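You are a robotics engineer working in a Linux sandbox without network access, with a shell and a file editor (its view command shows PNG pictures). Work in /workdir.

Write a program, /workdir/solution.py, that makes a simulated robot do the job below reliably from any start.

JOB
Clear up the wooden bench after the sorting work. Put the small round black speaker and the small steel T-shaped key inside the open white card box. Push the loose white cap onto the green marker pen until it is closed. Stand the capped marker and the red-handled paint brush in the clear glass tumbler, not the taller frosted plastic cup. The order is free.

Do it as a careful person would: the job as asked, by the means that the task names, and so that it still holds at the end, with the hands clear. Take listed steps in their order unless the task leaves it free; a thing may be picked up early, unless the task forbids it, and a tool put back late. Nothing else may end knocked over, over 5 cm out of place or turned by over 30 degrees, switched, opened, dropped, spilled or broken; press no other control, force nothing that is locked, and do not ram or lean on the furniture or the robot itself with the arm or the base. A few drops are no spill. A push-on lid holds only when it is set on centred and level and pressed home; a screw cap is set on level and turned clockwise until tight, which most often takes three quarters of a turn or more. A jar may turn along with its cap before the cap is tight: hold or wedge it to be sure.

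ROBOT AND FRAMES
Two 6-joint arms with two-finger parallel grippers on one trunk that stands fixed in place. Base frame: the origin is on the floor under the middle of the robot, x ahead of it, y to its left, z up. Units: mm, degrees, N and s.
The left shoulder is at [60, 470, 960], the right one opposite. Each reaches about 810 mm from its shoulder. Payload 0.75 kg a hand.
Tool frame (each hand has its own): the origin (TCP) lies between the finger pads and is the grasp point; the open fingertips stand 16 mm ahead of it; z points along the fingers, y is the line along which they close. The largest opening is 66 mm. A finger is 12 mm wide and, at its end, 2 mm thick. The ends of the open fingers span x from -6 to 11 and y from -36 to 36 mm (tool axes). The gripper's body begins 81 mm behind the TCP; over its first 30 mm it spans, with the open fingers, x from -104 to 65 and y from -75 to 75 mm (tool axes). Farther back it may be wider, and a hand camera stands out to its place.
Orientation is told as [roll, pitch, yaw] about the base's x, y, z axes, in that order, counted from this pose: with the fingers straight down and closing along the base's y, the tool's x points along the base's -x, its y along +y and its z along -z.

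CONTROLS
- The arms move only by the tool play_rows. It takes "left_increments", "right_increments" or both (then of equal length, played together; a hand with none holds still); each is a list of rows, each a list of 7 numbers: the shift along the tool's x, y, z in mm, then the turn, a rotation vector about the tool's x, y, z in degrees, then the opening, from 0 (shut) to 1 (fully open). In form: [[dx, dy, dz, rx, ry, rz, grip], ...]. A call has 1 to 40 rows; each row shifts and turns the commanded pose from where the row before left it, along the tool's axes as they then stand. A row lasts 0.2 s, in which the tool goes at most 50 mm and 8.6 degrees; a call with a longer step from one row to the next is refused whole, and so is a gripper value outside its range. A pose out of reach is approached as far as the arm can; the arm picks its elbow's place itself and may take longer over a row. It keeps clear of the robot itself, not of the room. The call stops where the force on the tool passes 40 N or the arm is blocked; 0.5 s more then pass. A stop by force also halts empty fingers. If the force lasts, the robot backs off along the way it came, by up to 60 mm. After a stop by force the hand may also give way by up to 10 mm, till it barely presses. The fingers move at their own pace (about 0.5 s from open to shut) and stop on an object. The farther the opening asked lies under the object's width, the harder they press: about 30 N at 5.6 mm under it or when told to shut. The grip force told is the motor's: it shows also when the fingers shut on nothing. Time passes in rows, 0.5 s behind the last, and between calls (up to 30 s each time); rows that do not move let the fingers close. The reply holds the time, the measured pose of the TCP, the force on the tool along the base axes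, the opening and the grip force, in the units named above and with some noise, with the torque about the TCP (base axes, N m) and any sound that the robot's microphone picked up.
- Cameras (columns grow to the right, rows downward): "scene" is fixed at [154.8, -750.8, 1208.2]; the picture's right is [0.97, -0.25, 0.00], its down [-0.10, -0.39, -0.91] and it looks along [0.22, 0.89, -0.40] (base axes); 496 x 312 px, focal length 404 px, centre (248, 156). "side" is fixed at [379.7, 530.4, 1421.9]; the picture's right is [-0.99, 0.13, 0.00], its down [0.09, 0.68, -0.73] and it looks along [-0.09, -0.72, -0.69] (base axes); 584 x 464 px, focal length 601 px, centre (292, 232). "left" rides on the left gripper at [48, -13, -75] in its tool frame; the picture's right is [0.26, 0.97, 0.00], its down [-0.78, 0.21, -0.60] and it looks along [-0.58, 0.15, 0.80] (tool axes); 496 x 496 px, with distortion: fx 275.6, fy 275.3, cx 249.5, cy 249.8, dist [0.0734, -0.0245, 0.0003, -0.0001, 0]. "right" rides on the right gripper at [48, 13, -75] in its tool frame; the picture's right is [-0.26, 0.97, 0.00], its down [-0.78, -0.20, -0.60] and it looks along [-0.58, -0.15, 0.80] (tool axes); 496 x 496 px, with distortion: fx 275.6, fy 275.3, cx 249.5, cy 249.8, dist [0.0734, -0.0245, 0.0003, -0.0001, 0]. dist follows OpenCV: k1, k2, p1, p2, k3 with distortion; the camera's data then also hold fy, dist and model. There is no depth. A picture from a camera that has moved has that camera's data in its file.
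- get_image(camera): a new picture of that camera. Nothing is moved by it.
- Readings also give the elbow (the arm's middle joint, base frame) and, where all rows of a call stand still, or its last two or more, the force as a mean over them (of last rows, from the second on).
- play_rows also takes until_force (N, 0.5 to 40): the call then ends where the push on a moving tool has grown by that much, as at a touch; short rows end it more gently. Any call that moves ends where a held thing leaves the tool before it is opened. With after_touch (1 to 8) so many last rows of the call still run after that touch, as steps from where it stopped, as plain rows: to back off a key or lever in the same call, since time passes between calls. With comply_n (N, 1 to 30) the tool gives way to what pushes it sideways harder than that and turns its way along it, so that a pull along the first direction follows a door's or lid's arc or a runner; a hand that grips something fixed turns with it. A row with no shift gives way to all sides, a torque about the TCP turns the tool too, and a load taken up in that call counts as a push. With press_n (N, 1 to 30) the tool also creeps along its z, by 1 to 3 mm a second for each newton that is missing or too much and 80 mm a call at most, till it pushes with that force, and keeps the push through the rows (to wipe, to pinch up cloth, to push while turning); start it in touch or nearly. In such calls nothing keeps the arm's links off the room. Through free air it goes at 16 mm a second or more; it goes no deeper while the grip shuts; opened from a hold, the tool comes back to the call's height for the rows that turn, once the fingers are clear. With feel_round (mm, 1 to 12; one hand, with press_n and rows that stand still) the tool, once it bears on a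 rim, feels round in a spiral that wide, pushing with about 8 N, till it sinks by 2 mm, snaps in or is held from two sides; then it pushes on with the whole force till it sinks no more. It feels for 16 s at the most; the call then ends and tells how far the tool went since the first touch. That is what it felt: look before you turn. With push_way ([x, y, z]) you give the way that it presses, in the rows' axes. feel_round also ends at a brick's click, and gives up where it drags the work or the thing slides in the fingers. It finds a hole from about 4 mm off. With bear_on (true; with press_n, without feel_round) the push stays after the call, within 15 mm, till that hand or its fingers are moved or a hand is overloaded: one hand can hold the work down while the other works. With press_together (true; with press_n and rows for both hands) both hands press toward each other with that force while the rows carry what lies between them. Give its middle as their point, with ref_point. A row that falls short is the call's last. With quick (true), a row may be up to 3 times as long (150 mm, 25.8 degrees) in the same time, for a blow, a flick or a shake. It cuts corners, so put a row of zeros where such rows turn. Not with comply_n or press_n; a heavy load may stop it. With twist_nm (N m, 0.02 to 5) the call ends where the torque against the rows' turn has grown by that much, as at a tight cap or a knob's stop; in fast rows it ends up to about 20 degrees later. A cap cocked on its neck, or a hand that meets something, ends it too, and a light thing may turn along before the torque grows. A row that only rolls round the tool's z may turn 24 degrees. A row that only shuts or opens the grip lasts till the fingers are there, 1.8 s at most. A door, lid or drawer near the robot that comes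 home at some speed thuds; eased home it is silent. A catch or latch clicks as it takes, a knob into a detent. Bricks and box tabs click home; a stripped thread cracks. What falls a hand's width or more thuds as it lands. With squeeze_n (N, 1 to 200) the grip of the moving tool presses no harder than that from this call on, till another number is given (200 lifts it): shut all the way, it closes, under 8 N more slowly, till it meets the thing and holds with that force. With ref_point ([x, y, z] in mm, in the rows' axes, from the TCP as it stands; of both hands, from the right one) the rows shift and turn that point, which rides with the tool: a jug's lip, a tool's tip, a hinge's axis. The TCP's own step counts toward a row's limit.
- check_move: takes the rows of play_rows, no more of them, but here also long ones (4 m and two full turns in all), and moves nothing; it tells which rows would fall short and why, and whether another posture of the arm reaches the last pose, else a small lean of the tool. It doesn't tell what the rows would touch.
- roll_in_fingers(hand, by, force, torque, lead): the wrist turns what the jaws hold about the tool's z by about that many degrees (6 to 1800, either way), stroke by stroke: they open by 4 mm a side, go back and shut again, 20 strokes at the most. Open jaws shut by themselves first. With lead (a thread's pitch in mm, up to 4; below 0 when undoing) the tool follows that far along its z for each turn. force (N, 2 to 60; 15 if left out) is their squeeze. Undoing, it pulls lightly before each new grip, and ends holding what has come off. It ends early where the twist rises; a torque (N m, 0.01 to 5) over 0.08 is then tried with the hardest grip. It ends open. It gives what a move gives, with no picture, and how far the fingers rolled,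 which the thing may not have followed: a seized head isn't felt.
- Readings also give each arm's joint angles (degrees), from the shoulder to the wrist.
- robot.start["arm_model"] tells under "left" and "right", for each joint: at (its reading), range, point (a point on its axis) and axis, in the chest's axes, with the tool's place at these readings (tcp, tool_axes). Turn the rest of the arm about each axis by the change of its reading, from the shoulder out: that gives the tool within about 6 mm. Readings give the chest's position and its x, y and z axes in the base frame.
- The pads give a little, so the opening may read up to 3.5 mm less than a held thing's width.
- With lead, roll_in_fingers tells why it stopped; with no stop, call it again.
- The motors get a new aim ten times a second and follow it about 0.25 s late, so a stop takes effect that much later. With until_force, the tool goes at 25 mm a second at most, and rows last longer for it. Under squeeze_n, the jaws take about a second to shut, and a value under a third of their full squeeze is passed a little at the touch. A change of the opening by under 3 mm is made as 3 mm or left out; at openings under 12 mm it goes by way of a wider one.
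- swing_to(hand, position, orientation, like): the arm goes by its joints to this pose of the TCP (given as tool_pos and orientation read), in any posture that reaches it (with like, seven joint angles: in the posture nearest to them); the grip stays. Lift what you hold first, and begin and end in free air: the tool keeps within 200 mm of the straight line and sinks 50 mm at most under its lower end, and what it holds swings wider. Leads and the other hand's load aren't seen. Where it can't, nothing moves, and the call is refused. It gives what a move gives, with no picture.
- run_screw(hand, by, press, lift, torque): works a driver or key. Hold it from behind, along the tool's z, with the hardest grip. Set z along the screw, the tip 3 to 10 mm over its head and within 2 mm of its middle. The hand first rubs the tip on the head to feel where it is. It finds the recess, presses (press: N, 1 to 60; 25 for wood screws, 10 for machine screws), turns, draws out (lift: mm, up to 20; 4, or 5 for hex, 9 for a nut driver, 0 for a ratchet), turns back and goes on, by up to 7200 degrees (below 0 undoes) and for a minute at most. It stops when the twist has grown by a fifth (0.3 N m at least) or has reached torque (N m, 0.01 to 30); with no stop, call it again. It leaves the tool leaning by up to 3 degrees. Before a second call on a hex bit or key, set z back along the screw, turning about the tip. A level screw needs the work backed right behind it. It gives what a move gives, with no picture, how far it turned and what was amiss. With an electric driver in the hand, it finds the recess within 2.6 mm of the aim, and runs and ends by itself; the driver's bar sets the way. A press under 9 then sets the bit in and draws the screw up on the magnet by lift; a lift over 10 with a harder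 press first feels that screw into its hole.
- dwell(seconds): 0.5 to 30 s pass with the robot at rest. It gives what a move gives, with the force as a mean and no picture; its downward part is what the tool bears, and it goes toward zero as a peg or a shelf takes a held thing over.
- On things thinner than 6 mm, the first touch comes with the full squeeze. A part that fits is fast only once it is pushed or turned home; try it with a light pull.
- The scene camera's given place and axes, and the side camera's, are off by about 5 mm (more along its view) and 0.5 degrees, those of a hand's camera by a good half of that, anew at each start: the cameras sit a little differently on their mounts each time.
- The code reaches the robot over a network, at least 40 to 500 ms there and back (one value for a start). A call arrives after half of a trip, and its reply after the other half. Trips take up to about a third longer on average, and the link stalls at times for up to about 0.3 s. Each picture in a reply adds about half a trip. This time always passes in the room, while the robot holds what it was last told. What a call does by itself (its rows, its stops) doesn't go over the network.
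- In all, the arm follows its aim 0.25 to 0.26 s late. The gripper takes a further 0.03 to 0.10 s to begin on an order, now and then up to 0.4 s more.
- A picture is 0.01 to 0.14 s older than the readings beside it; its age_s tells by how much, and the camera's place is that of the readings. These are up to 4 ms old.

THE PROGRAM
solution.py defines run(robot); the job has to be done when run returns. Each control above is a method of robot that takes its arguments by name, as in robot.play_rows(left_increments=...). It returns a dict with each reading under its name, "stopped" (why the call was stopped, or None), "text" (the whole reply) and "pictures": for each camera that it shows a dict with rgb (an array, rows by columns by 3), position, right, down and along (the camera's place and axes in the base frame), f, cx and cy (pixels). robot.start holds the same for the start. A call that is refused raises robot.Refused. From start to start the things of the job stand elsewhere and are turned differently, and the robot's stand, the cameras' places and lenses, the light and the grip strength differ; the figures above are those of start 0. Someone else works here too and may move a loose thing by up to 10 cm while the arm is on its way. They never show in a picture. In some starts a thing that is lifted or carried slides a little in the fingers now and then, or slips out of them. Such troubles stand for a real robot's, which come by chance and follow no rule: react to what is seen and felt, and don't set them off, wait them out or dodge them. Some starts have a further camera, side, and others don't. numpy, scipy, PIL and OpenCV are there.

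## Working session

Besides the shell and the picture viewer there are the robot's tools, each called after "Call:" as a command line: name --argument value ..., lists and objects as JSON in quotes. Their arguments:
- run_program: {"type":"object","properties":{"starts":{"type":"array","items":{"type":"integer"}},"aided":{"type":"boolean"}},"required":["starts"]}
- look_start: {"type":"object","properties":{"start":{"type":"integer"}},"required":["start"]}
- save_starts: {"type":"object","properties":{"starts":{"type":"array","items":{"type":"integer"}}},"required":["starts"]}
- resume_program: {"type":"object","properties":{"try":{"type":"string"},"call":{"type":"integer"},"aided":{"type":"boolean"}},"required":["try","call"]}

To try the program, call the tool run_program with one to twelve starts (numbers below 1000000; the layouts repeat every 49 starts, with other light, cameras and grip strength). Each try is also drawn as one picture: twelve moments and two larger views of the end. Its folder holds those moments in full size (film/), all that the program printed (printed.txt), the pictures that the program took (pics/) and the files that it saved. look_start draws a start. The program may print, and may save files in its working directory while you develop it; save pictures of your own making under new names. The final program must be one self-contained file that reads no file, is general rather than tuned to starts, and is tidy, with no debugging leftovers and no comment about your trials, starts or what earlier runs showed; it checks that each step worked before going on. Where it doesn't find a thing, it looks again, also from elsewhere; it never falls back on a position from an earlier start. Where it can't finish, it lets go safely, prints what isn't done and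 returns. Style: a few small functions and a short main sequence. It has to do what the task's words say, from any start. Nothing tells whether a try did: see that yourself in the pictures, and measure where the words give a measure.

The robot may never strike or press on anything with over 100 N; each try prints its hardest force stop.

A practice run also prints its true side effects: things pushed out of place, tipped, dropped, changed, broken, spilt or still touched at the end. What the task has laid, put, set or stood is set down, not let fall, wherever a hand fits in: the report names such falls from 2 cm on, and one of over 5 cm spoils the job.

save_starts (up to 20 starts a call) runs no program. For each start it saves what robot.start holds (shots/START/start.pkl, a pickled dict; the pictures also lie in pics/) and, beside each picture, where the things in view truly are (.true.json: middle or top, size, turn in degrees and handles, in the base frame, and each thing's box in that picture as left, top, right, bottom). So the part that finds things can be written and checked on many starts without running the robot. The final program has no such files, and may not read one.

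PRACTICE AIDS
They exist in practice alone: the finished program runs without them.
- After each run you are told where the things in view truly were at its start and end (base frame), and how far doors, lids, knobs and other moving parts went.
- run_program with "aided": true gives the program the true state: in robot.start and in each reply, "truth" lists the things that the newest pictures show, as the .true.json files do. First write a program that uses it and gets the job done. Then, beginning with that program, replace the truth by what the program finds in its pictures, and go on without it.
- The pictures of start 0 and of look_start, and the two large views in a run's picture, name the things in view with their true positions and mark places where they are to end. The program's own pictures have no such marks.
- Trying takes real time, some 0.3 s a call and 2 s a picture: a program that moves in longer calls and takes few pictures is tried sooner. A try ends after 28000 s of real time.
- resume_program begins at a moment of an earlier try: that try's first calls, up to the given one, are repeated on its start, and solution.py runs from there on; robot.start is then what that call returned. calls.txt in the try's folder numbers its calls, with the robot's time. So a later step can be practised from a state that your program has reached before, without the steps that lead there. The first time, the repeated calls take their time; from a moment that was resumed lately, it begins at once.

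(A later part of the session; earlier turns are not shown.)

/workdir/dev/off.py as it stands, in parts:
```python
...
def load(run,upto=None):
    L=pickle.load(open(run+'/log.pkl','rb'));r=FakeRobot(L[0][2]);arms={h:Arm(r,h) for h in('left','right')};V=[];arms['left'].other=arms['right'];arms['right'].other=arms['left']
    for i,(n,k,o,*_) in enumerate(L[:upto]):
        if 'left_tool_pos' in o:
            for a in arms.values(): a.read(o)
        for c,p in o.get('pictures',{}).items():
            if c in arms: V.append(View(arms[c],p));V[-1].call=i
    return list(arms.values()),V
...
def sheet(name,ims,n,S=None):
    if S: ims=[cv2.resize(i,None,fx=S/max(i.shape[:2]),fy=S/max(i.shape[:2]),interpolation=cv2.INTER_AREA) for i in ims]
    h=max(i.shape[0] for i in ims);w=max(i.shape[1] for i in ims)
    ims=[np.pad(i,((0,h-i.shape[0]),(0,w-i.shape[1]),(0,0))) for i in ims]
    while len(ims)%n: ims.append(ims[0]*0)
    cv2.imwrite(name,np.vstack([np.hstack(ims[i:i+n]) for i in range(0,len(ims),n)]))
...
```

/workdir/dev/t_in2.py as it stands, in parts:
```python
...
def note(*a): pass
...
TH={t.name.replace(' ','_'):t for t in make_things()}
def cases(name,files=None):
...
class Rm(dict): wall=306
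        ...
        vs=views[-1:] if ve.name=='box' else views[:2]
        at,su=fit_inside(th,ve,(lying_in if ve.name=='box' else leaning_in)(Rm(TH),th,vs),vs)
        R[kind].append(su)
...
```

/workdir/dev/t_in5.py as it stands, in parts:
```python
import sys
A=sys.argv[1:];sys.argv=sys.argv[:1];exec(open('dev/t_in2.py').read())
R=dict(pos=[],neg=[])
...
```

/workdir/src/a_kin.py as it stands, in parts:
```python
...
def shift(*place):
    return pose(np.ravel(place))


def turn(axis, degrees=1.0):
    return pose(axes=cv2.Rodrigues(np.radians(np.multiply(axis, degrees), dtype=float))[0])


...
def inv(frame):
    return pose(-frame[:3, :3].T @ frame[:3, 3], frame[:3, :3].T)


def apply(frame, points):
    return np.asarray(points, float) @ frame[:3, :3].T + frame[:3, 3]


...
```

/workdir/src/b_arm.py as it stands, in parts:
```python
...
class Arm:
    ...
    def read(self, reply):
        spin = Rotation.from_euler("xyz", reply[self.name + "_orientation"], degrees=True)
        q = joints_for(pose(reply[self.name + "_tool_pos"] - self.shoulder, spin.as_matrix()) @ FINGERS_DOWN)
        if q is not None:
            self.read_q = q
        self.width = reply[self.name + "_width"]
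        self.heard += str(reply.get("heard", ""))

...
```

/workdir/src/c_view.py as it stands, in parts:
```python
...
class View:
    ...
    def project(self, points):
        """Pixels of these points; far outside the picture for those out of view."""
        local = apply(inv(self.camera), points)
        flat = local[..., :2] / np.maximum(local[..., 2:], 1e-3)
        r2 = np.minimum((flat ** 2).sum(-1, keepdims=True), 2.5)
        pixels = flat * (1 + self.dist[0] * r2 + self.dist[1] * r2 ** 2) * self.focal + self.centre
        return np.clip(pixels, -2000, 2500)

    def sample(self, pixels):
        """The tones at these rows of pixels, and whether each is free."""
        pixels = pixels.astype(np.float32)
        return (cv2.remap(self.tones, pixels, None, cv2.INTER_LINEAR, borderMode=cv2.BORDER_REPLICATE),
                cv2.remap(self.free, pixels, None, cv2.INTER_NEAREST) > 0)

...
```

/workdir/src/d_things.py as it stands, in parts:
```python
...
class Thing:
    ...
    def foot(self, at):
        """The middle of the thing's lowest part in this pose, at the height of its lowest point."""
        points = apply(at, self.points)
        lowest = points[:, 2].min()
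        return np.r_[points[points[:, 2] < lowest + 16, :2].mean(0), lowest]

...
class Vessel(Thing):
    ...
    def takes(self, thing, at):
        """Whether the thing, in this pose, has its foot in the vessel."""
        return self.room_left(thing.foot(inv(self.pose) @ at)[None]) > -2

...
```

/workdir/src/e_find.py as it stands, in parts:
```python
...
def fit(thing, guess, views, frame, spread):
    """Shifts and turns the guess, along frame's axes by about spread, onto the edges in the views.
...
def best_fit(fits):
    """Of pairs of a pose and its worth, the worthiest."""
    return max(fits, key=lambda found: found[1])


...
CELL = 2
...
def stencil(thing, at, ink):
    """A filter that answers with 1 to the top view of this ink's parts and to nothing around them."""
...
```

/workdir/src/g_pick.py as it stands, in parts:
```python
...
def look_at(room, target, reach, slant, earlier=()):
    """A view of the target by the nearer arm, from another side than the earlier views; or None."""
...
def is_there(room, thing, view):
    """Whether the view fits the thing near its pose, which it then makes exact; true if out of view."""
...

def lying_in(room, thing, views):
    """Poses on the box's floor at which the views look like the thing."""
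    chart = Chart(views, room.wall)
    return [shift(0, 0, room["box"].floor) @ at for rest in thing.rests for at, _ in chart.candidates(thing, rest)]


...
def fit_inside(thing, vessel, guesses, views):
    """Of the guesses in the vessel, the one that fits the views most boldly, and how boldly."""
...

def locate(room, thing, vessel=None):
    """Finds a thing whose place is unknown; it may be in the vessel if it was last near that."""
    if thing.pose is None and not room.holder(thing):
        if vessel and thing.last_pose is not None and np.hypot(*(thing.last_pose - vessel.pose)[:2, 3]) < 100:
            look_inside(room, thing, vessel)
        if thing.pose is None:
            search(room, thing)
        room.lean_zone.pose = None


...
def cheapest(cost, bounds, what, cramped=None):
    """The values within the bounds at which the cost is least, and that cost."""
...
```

View /workdir/v/p1.png

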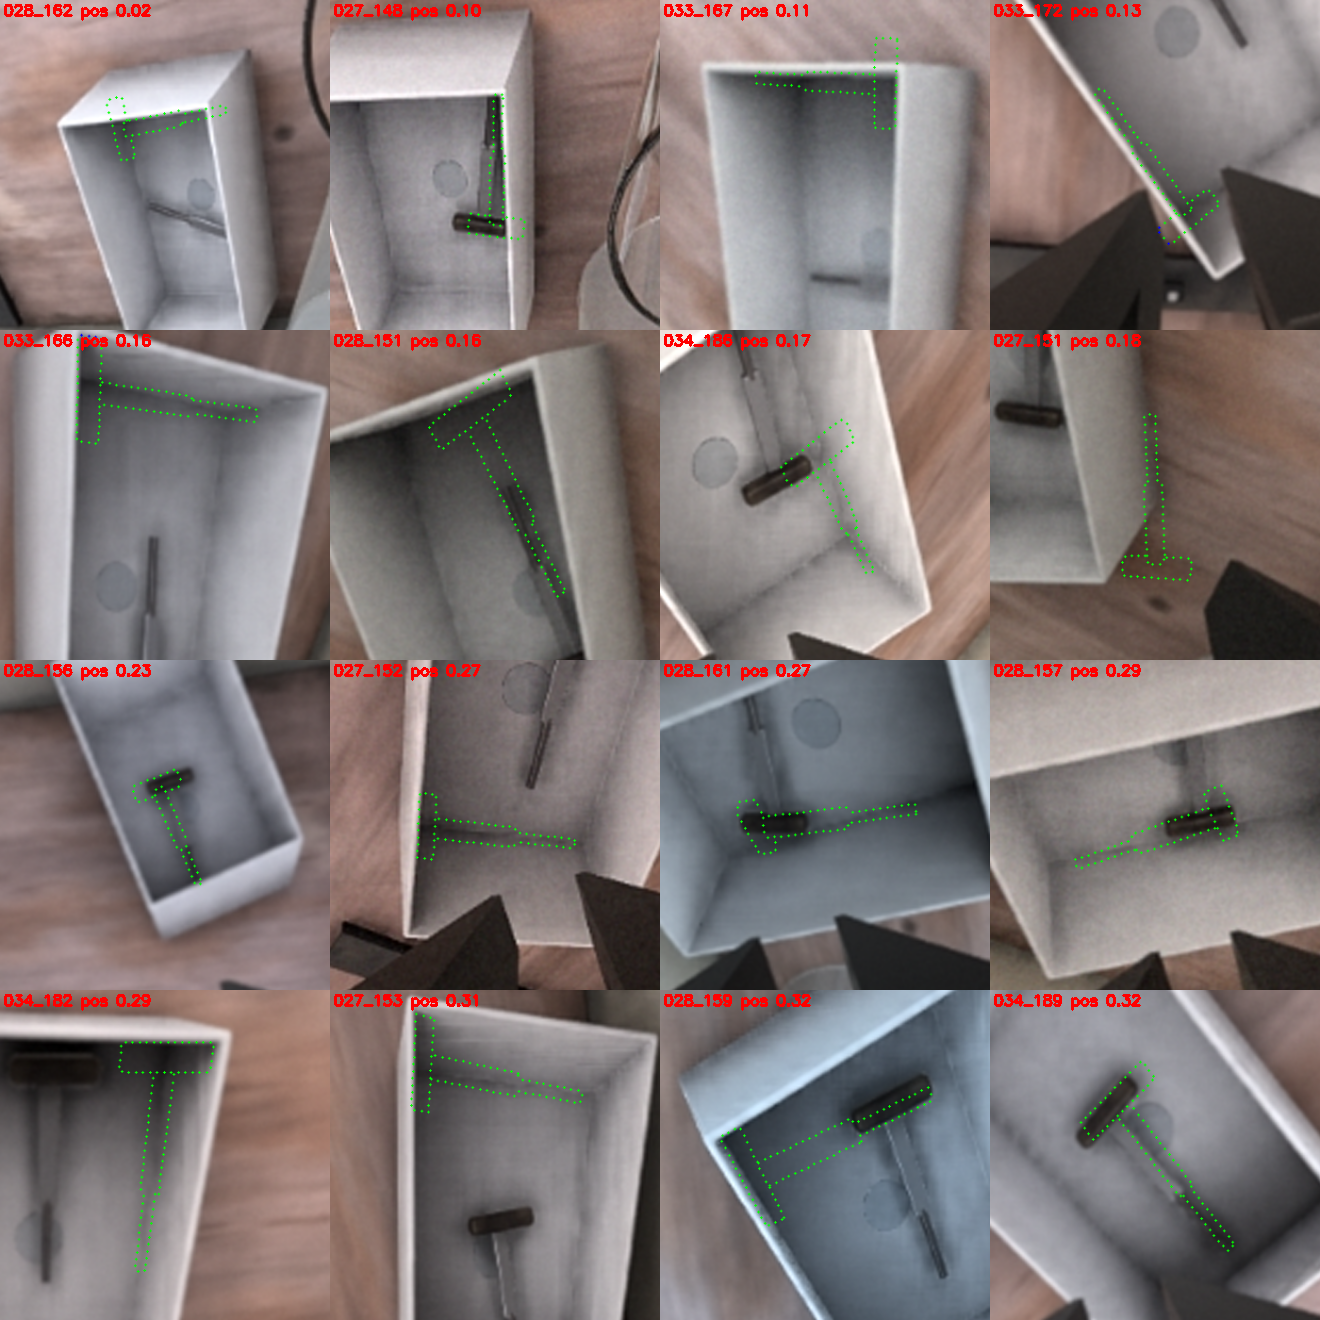

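View /workdir/v/p2.png

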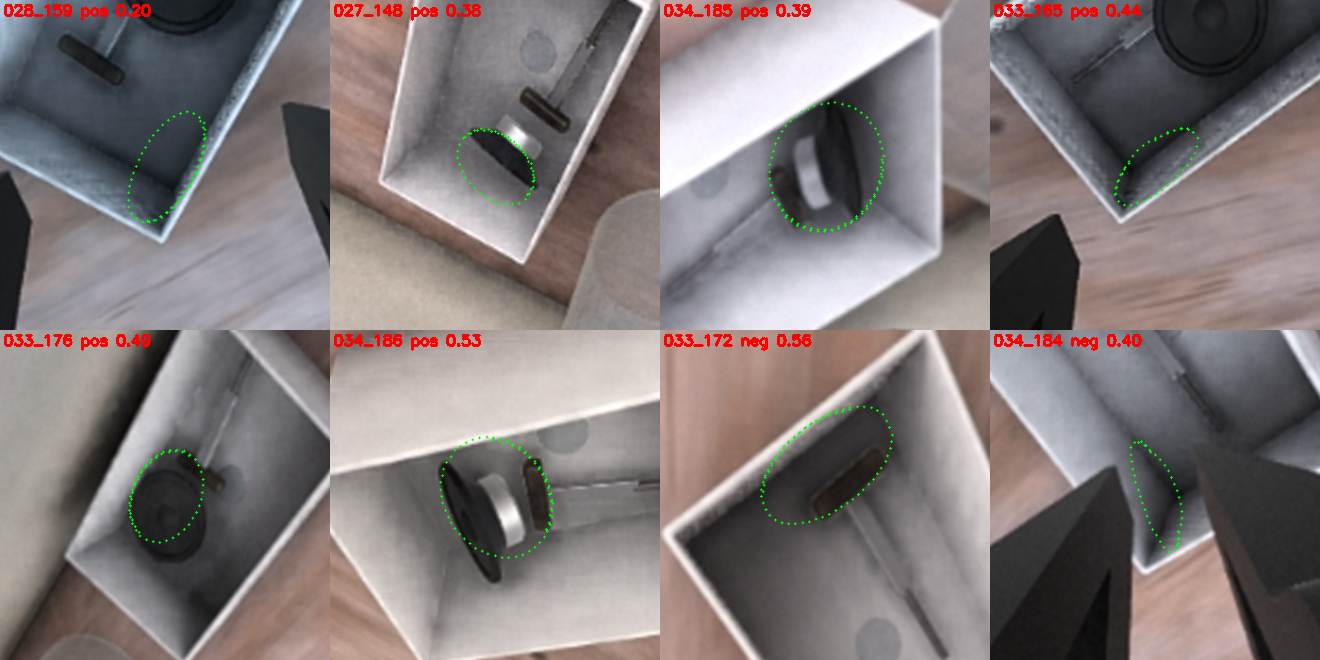

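View /workdir/v/p.png

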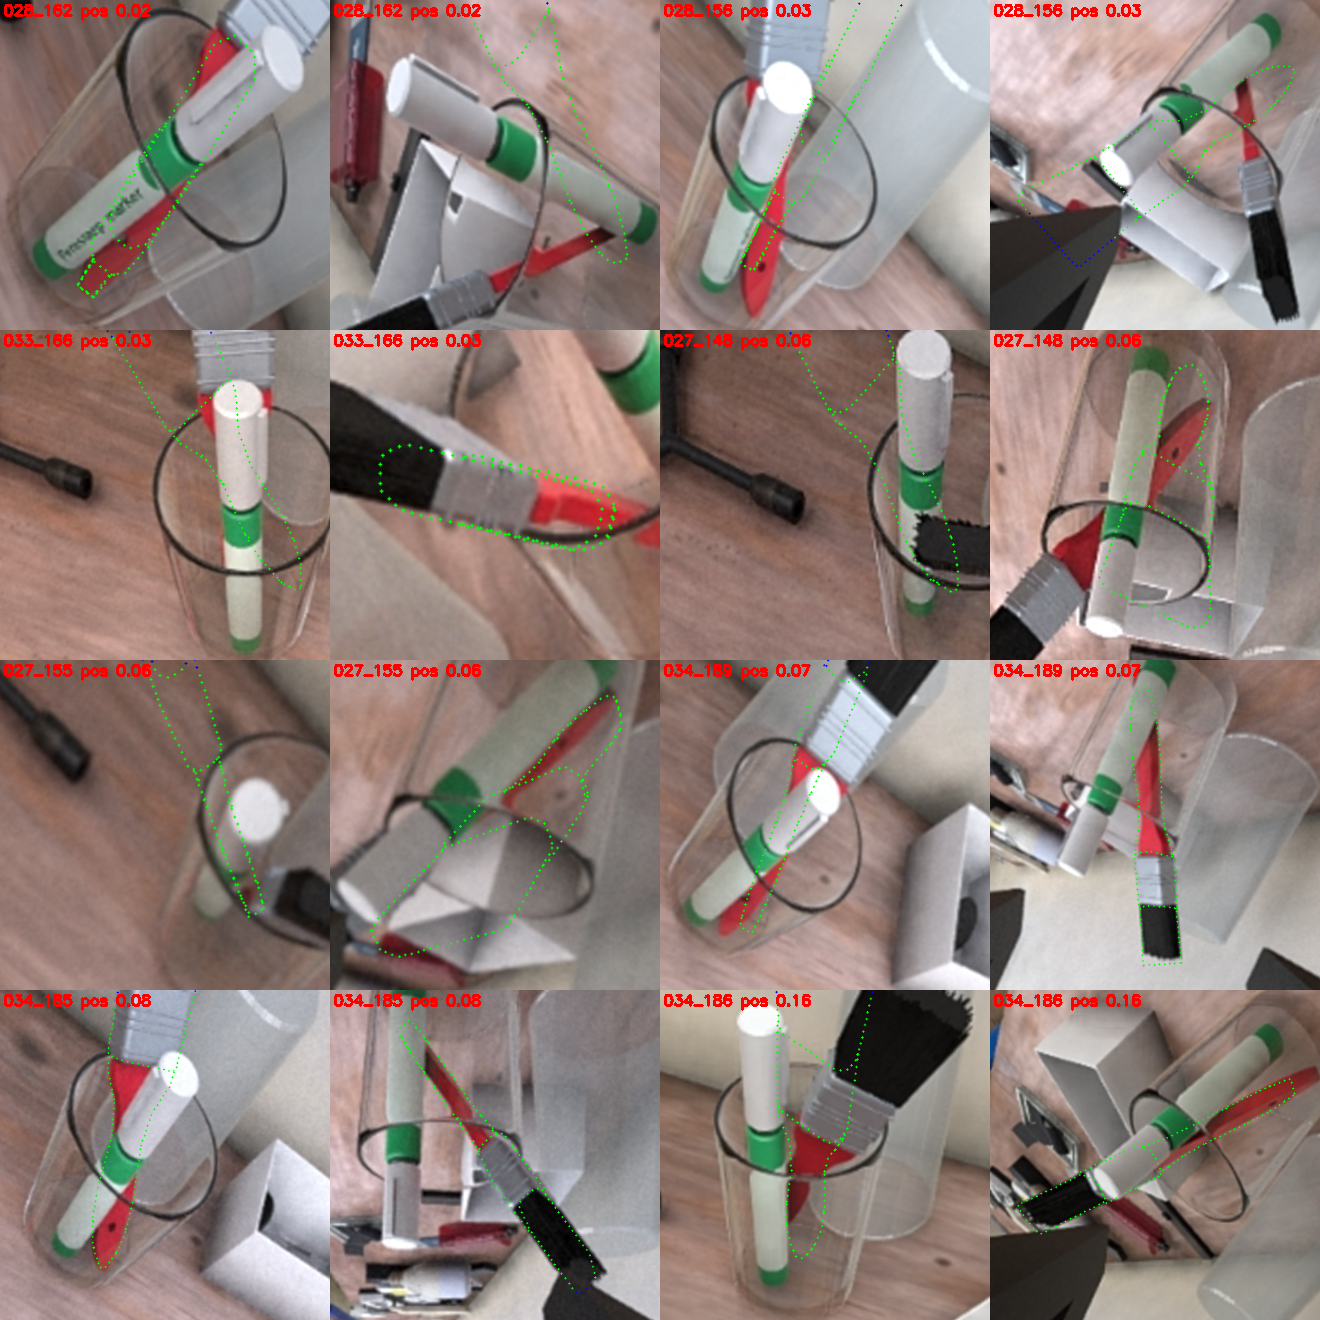

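```bash
cd /workdir; export OMP_NUM_THREADS=1; python3 - <<'E'
f='src/g_pick.py';s=open(f).read()
a=s.index('def lying_in(');b=s.index('def locate(')
new='''def dark_spots(box, view):
    """Cells just above the box's floor, in its frame, and how much darker each is than the card around it."""
    height, eye = box.floor + 6, apply(inv(box.pose), view.eye)
    cells = np.stack(np.meshgrid(*(np.arange(-half, half + 1, CELL) for half in box.inner), [height],
                                 indexing="ij"), -1)[:, :, 0]
    tones, free = view.sample(view.project(apply(box.pose, cells)))
    at_rim = cells + (eye - cells) * (box.rim - height) / (eye[2] - height)
    seen = free & (np.abs(at_rim[..., :2]) < box.inner - 2).all(-1)
    light = np.where(seen, tones[..., 0], np.median(tones[seen, 0]) if seen.any() else 0)
    return cells, seen * np.min([cv2.morphologyEx(light, cv2.MORPH_BLACKHAT, np.ones(line))
                                 for line in ((1, 25), (25, 1))], axis=0)


def lying_in(thing, box, views):
    """The pose in the box at which the last view shows a spot most like the thing's dark part, and how like."""
    cells, spots = dark_spots(box, views[-1])
    found = []
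    for rest, angle in itertools.product(thing.rests, range(0, thing.turns, 10)):
        at = turn(Z, angle) @ rest
        scores = cv2.filter2D(spots, -1, stencil(thing, at, "dark"), borderType=cv2.BORDER_CONSTANT)
        place = cells.reshape(-1, 3)[scores.argmax()]
        found.append((box.pose @ shift(*place[:2], box.floor) @ at, scores.max()))
    return best_fit([(at, score * box.takes(thing, at)) for at, score in found])


def leaning_in(thing, tumbler, views):
    """The pose in the tumbler at which the views show the thing's red or green parts, and how clearly."""
    parts = [part for part in thing.parts if part.ink in ("red", "green")]
    axis, sign = np.vstack([np.linspace(*part.rings.mean(1), 4) for part in parts]), 1 - 2 * (parts[0].ink == "green")

    def leaning(x, y, *tilt):
        return tumbler.pose @ shift(x, y, tumbler.floor) @ turn([*tilt, 0]) @ shift(0, 0, -thing.points[:, 2].min())

    def tints(at):
        reds = np.array([view.sample(view.project(apply(at, [axis])))[0][0, :, 1] for view in views])
        return np.clip(2 * sign * (reds - 0.1) - 0.5, 0, 1).mean(1)

    bounds = [(-25, 25), (-25, 25), (-40, 40), (-40, 40)]
    guesses = [leaning(*cheapest(lambda values: -100 * np.sqrt(tints(leaning(*values))).mean(), bounds, "see")[0])
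               for _ in range(3)]
    at = best_fit([(at, tints(at).mean()) for at in guesses])[0]
    fits = [(at @ turn(Z, spin), 0) for spin in range(0, 180, 30)]
    for _ in range(2):
        fits = [fit(thing, at, views, at, [3, 3, 3, 4, 4, 10]) for at, _ in fits]
    at = best_fit(fits)[0]
    return at, np.sort(tints(at))[-2:].min() * (len(views) > 1) * tumbler.takes(thing, at)


def look_inside(room, thing, vessel):
    """Looks into the vessel from several sides till the thing is made out there."""
    make_out, slant = (leaning_in, (28, 48)) if vessel.name == "tumbler" else (lying_in, (0, 25))
    views = []
    for _ in range(5):
        view = look_at(room, vessel.middle, 130, slant, views)
        if view and is_there(room, vessel, view):
            views.append(view)
            at, likeness = make_out(thing, vessel, views)
            note("inside", thing.name, round(likeness, 2), thing.foot(inv(vessel.pose) @ at).round())
            if likeness > 0.4:
                thing.pose = at
                return


'''
open(f,'w').write(s[:a]+new+s[b:])
f='dev/t_in2.py';s=open(f).read()
s=s.replace("at,su=fit_inside(th,ve,(lying_in if ve.name=='box' else leaning_in)(Rm(TH),th,vs),vs)","at,su=(lying_in if ve.name=='box' else leaning_in)(th,ve,vs)")
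open(f,'w').write(s)
E
(timeout 560 python3 dev/t_in2.py key speaker capped_marker > /tmp/k0 2>&1 & timeout 560 python3 dev/t_in2.py brush > /tmp/k1 2>&1; wait); cat /tmp/k0 /tmp/k1
```

```text
key pos [0.18 0.23 0.38 0.45 0.46 0.48 0.52 0.55 0.56 0.56 0.57 0.57 0.58 0.59 0.61 0.61 0.61 0.62 0.62 0.63 0.64 0.64 0.65 0.65 0.65 0.66 0.66 0.66 0.66 0.67 0.68 0.68 0.68 0.69 0.69 0.69 0.69 0.69 0.7
 0.71 0.72 0.72 0.74 0.74 0.76 0.77]
key neg [0.07 0.07 0.08 0.09 0.09 0.1  0.12 0.12 0.12 0.13 0.13 0.13 0.13 0.13 0.13 0.13 0.14 0.14 0.14 0.14 0.15 0.15 0.15 0.17 0.17 0.17 0.18 0.18 0.19 0.19 0.19 0.19 0.19 0.2  0.2  0.21 0.22 0.24 0.24
 0.24 0.24 0.26 0.27 0.28 0.29 0.3 ]
0.0 s each
speaker pos [0.12 0.13 0.13 0.14 0.15 0.15 0.16 0.16 0.17 0.17 0.18 0.19 0.19 0.19 0.2  0.21 0.22 0.23 0.23 0.25 0.25 0.26 0.29 0.3  0.3  0.31 0.32 0.33 0.34 0.35 0.36 0.37 0.39 0.39 0.4  0.41 0.45 0.45 0.46
 0.48 0.51 0.51 0.52 0.57 0.58 0.62]
speaker neg [0.12 0.12 0.14 0.15 0.16 0.2  0.2  0.2  0.21 0.21 0.22 0.22 0.22 0.22 0.23 0.23 0.23 0.24 0.24 0.24 0.24 0.24 0.24 0.24 0.24 0.24 0.24 0.25 0.25 0.25 0.25 0.25 0.26 0.26 0.27 0.27 0.27 0.27 0.27
 0.27 0.27 0.27 0.28 0.28 0.31 0.34]
0.1 s each
capped_marker pos [0.09 0.12 0.12 0.12 0.13 0.15 0.18 0.2  0.21 0.22 0.24 0.24 0.25 0.25 0.25 0.25 0.25 0.26 0.26 0.26 0.29 0.3  0.3  0.3  0.3  0.32 0.33 0.33 0.34 0.34 0.38 0.39 0.39 0.39 0.4  0.4  0.41 0.41 0.41
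 0.42 0.42 0.42 0.46 0.47]
capped_marker neg [0. 0. 0. 0. 0. 0. 0. 0. 0. 0. 0. 0. 0. 0. 0. 0. 0. 0. 0. 0. 0. 0. 0. 0. 0. 0. 0. 0. 0. 0. 0. 0. 0. 0. 0. 0. 0. 0. 0. 0. 0. 0. 0. 0. 0. 0.]
0.6 s each
brush pos [0.   0.   0.02 0.06 0.19 0.27 0.3  0.3  0.34 0.36 0.37 0.38 0.38 0.39 0.41 0.41 0.42 0.45 0.45 0.45 0.46 0.46 0.48 0.49 0.49 0.5  0.51 0.52 0.53 0.56 0.58 0.59 0.59 0.64 0.64 0.65 0.67 0.71 0.75
 0.77 0.87 0.88]
brush neg [0. 0. 0. 0. 0. 0. 0. 0. 0. 0. 0. 0. 0. 0. 0. 0. 0. 0. 0. 0. 0. 0. 0. 0. 0. 0. 0. 0. 0. 0. 0. 0. 0. 0. 0. 0. 0. 0. 0. 0. 0. 0. 0. 0.]
1.0 s each
```

```bash
cd /workdir; export OMP_NUM_THREADS=1; cat > dev/t_in6.py <<'E'
import sys
A=sys.argv[1:];sys.argv=sys.argv[:1];exec(open('dev/t_in2.py').read())
for name in('capped_marker','brush'):
    res={(r[0],r[1]):r for r in pickle.load(open('/tmp/res_%s.pkl'%name,'rb'))};P=dict(pos=[],neg=[]);W=[]
    for run,kind,th,ve,views in cases(name):
        at=res[run,kind][2];parts=[p for p in th.parts if p.ink in('red','green')];ax=np.vstack([np.linspace(*p.rings.mean(1),4) for p in parts])
        for v in views[:2]:
            P[kind].append(v.sample(v.project(apply(at,[ax])))[0][0,:,1]);W.append(np.percentile(v.tones[v.free>0,1],[2,50,98]))
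    for k in P: print(name,k);print(np.percentile(P[k],[2,25,50,75,98],axis=0)[:,::1 if name[0]=='c' else 3])
    print(np.percentile(W,[0,50,100],axis=0))
def spots(box,view,lines,pad,q):
    height, eye = box.floor + 6, apply(inv(box.pose), view.eye)
    cells = np.stack(np.meshgrid(*(np.arange(-half-pad, half + pad+1, CELL) for half in box.inner), [height],indexing="ij"), -1)[:, :, 0]
    tones, free = view.sample(view.project(apply(box.pose, cells)))
    at_rim = cells + (eye - cells) * (box.rim - height) / (eye[2] - height)
    seen = free & (np.abs(at_rim[..., :2]) < box.inner - 2).all(-1)&(np.abs(cells[..., :2]) < box.inner+1).all(-1)
    light = np.where(seen, tones[..., 0], np.percentile(tones[seen, 0],q) if seen.any() else 0).astype('f4')
    return cells, seen * np.min([cv2.morphologyEx(light, cv2.MORPH_BLACKHAT, np.ones(line)) for line in lines], axis=0)
C={n:[(k,th,ve.pose,v[-1]) for r,k,th,ve,v in cases(n)] for n in A}
for lines,pad,q in [(((1,25),(25,1)),4,50),(((1,29),(45,1)),4,50),(((1,29),(45,1)),4,80),(((1,33),(51,1)),4,80),(((1,99),(99,1)),4,80),(((1,99),(99,1)),4,50)]:
    dark_spots=lambda b,v:spots(b,v,lines,pad,q)
    for n in C:
        R=dict(pos=[],neg=[]);ve=TH['box']
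        for k,th,ve.pose,v in C[n]: R[k].append(lying_in(th,ve,[v])[1])
        print(lines,q,n,'pos',np.percentile(R['pos'],[0,5,10,25,50]),'neg',np.percentile(R['neg'],[50,90,100]))
E
python3 dev/t_in6.py key speaker
```

```text
capped_marker pos
[[-0.89 -0.79 -0.2  -0.14 -1.13 -1.16 -1.08 -0.32]
 [-0.58 -0.1  -0.03 -0.03 -1.02 -1.05 -0.81 -0.01]
 [-0.29 -0.03 -0.01 -0.01 -0.93 -0.96 -0.71  0.02]
 [-0.03  0.02  0.03  0.03 -0.69 -0.82 -0.36  0.05]
 [ 0.11  0.11  0.11  0.11 -0.19 -0.04  0.08  0.1 ]]
capped_marker neg
[[ 0.1   0.1   0.1   0.1   0.02  0.01  0.   -0.  ]
 [ 0.14  0.14  0.13  0.14  0.1   0.1   0.09  0.08]
 [ 0.16  0.17  0.16  0.16  0.15  0.15  0.15  0.15]
 [ 0.2   0.2   0.19  0.2   0.19  0.19  0.19  0.2 ]
 [ 0.25  0.24  0.25  0.24  0.27  0.29  0.28  0.28]]
[[-0.35 -0.01  0.2 ]
 [-0.    0.11  0.3 ]
 [ 0.08  0.24  1.36]]
brush pos
[[-0.05 -0.06 -0.08 -0.04 -0.1  -0.87 -0.41  0.   -0.01 -0.04]
 [ 0.05  0.06  0.15  0.44  0.76  0.66  0.44  0.31  0.09  0.01]
 [ 0.58  0.79  0.87  0.97  1.04  1.19  1.15  1.22  1.02  0.09]
 [ 0.89  1.01  1.04  1.13  1.2   1.33  1.33  1.36  1.33  0.29]
 [ 1.16  1.24  1.28  1.37  1.45  1.48  1.48  1.5   1.44  0.85]]
brush neg
[[-0.07 -0.06 -0.03 -0.01  0.01 -0.04 -0.23  0.   -0.02 -0.01]
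 [ 0.12  0.11  0.11  0.12  0.13  0.11  0.1   0.09  0.07  0.06]
 [ 0.15  0.15  0.16  0.16  0.16  0.17  0.19  0.17  0.17  0.17]
 [ 0.17  0.18  0.2   0.2   0.2   0.23  0.25  0.24  0.24  0.22]
 [ 1.23  1.23  1.25  1.3   1.53  1.37  1.38  1.38  1.25  1.33]]
[[-0.35 -0.01  0.2 ]
 [-0.01  0.11  0.27]
 [ 0.07  0.24  1.35]]
((1, 25), (25, 1)) 50 key pos [0.28 0.46 0.48 0.61 0.66] neg [0.22 0.41 0.61]
((1, 25), (25, 1)) 50 speaker pos [0.22 0.25 0.3  0.42 0.49] neg [0.26 0.36 0.4 ]
((1, 29), (45, 1)) 50 key pos [0.29 0.48 0.5  0.62 0.66] neg [0.27 0.43 0.62]
((1, 29), (45, 1)) 50 speaker pos [0.28 0.29 0.33 0.46 0.53] neg [0.28 0.39 0.46]
((1, 29), (45, 1)) 80 key pos [0.3  0.45 0.57 0.65 0.7 ] neg [0.3  0.45 0.68]
((1, 29), (45, 1)) 80 speaker pos [0.23 0.35 0.43 0.53 0.64] neg [0.33 0.45 0.58]
((1, 33), (51, 1)) 80 key pos [0.37 0.45 0.54 0.64 0.71] neg [0.32 0.46 0.68]
((1, 33), (51, 1)) 80 speaker pos [0.37 0.4  0.46 0.55 0.65] neg [0.33 0.46 0.5 ]
((1, 99), (99, 1)) 80 key pos [0.37 0.52 0.55 0.64 0.7 ] neg [0.34 0.53 0.7 ]
((1, 99), (99, 1)) 80 speaker pos [0.28 0.36 0.42 0.53 0.62] neg [0.37 0.5  0.59]
((1, 99), (99, 1)) 50 key pos [0.3  0.48 0.54 0.65 0.7 ] neg [0.28 0.48 0.62]
((1, 99), (99, 1)) 50 speaker pos [0.26 0.33 0.36 0.44 0.56] neg [0.34 0.43 0.53]
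```

```bash
cd /workdir; export OMP_NUM_THREADS=1; cat > dev/t_in7.py <<'E'
import sys
A=sys.argv[1:];sys.argv=sys.argv[:1];exec(open('dev/t_in2.py').read())
def floor(box,view,cell=1):
    height, eye = box.floor + 7, apply(inv(box.pose), view.eye)
    cells = np.stack(np.meshgrid(*(np.arange(-half-4, half + 5, cell) for half in box.inner), [height],indexing="ij"), -1)[:, :, 0]
    tones, free = view.sample(view.project(apply(box.pose, cells)))
    at_rim = cells + (eye - cells) * (box.rim - height) / (eye[2] - height)
    seen = free & (np.abs(at_rim[..., :2]) < box.inner - 2).all(-1)
    return tones[...,0],seen
C={n:[(k,r,*floor(ve,v[-1])) for r,k,th,ve,v in cases(n)] for n in('key','speaker')}
pickle.dump(C,open('/tmp/floors.pkl','wb'))
ims=[]
for k,r,l,s in C['speaker']:
    if k=='pos': ims.append(cv2.resize((np.clip(np.exp(l)-12,0,255)*(.5+.5*s)).astype('u1'),None,fx=1.7,fy=1.7)[...,None].repeat(3,2))
sheet('v/p.png',ims,10)
E
python3 dev/t_in7.py
```

```text
(no output)
```

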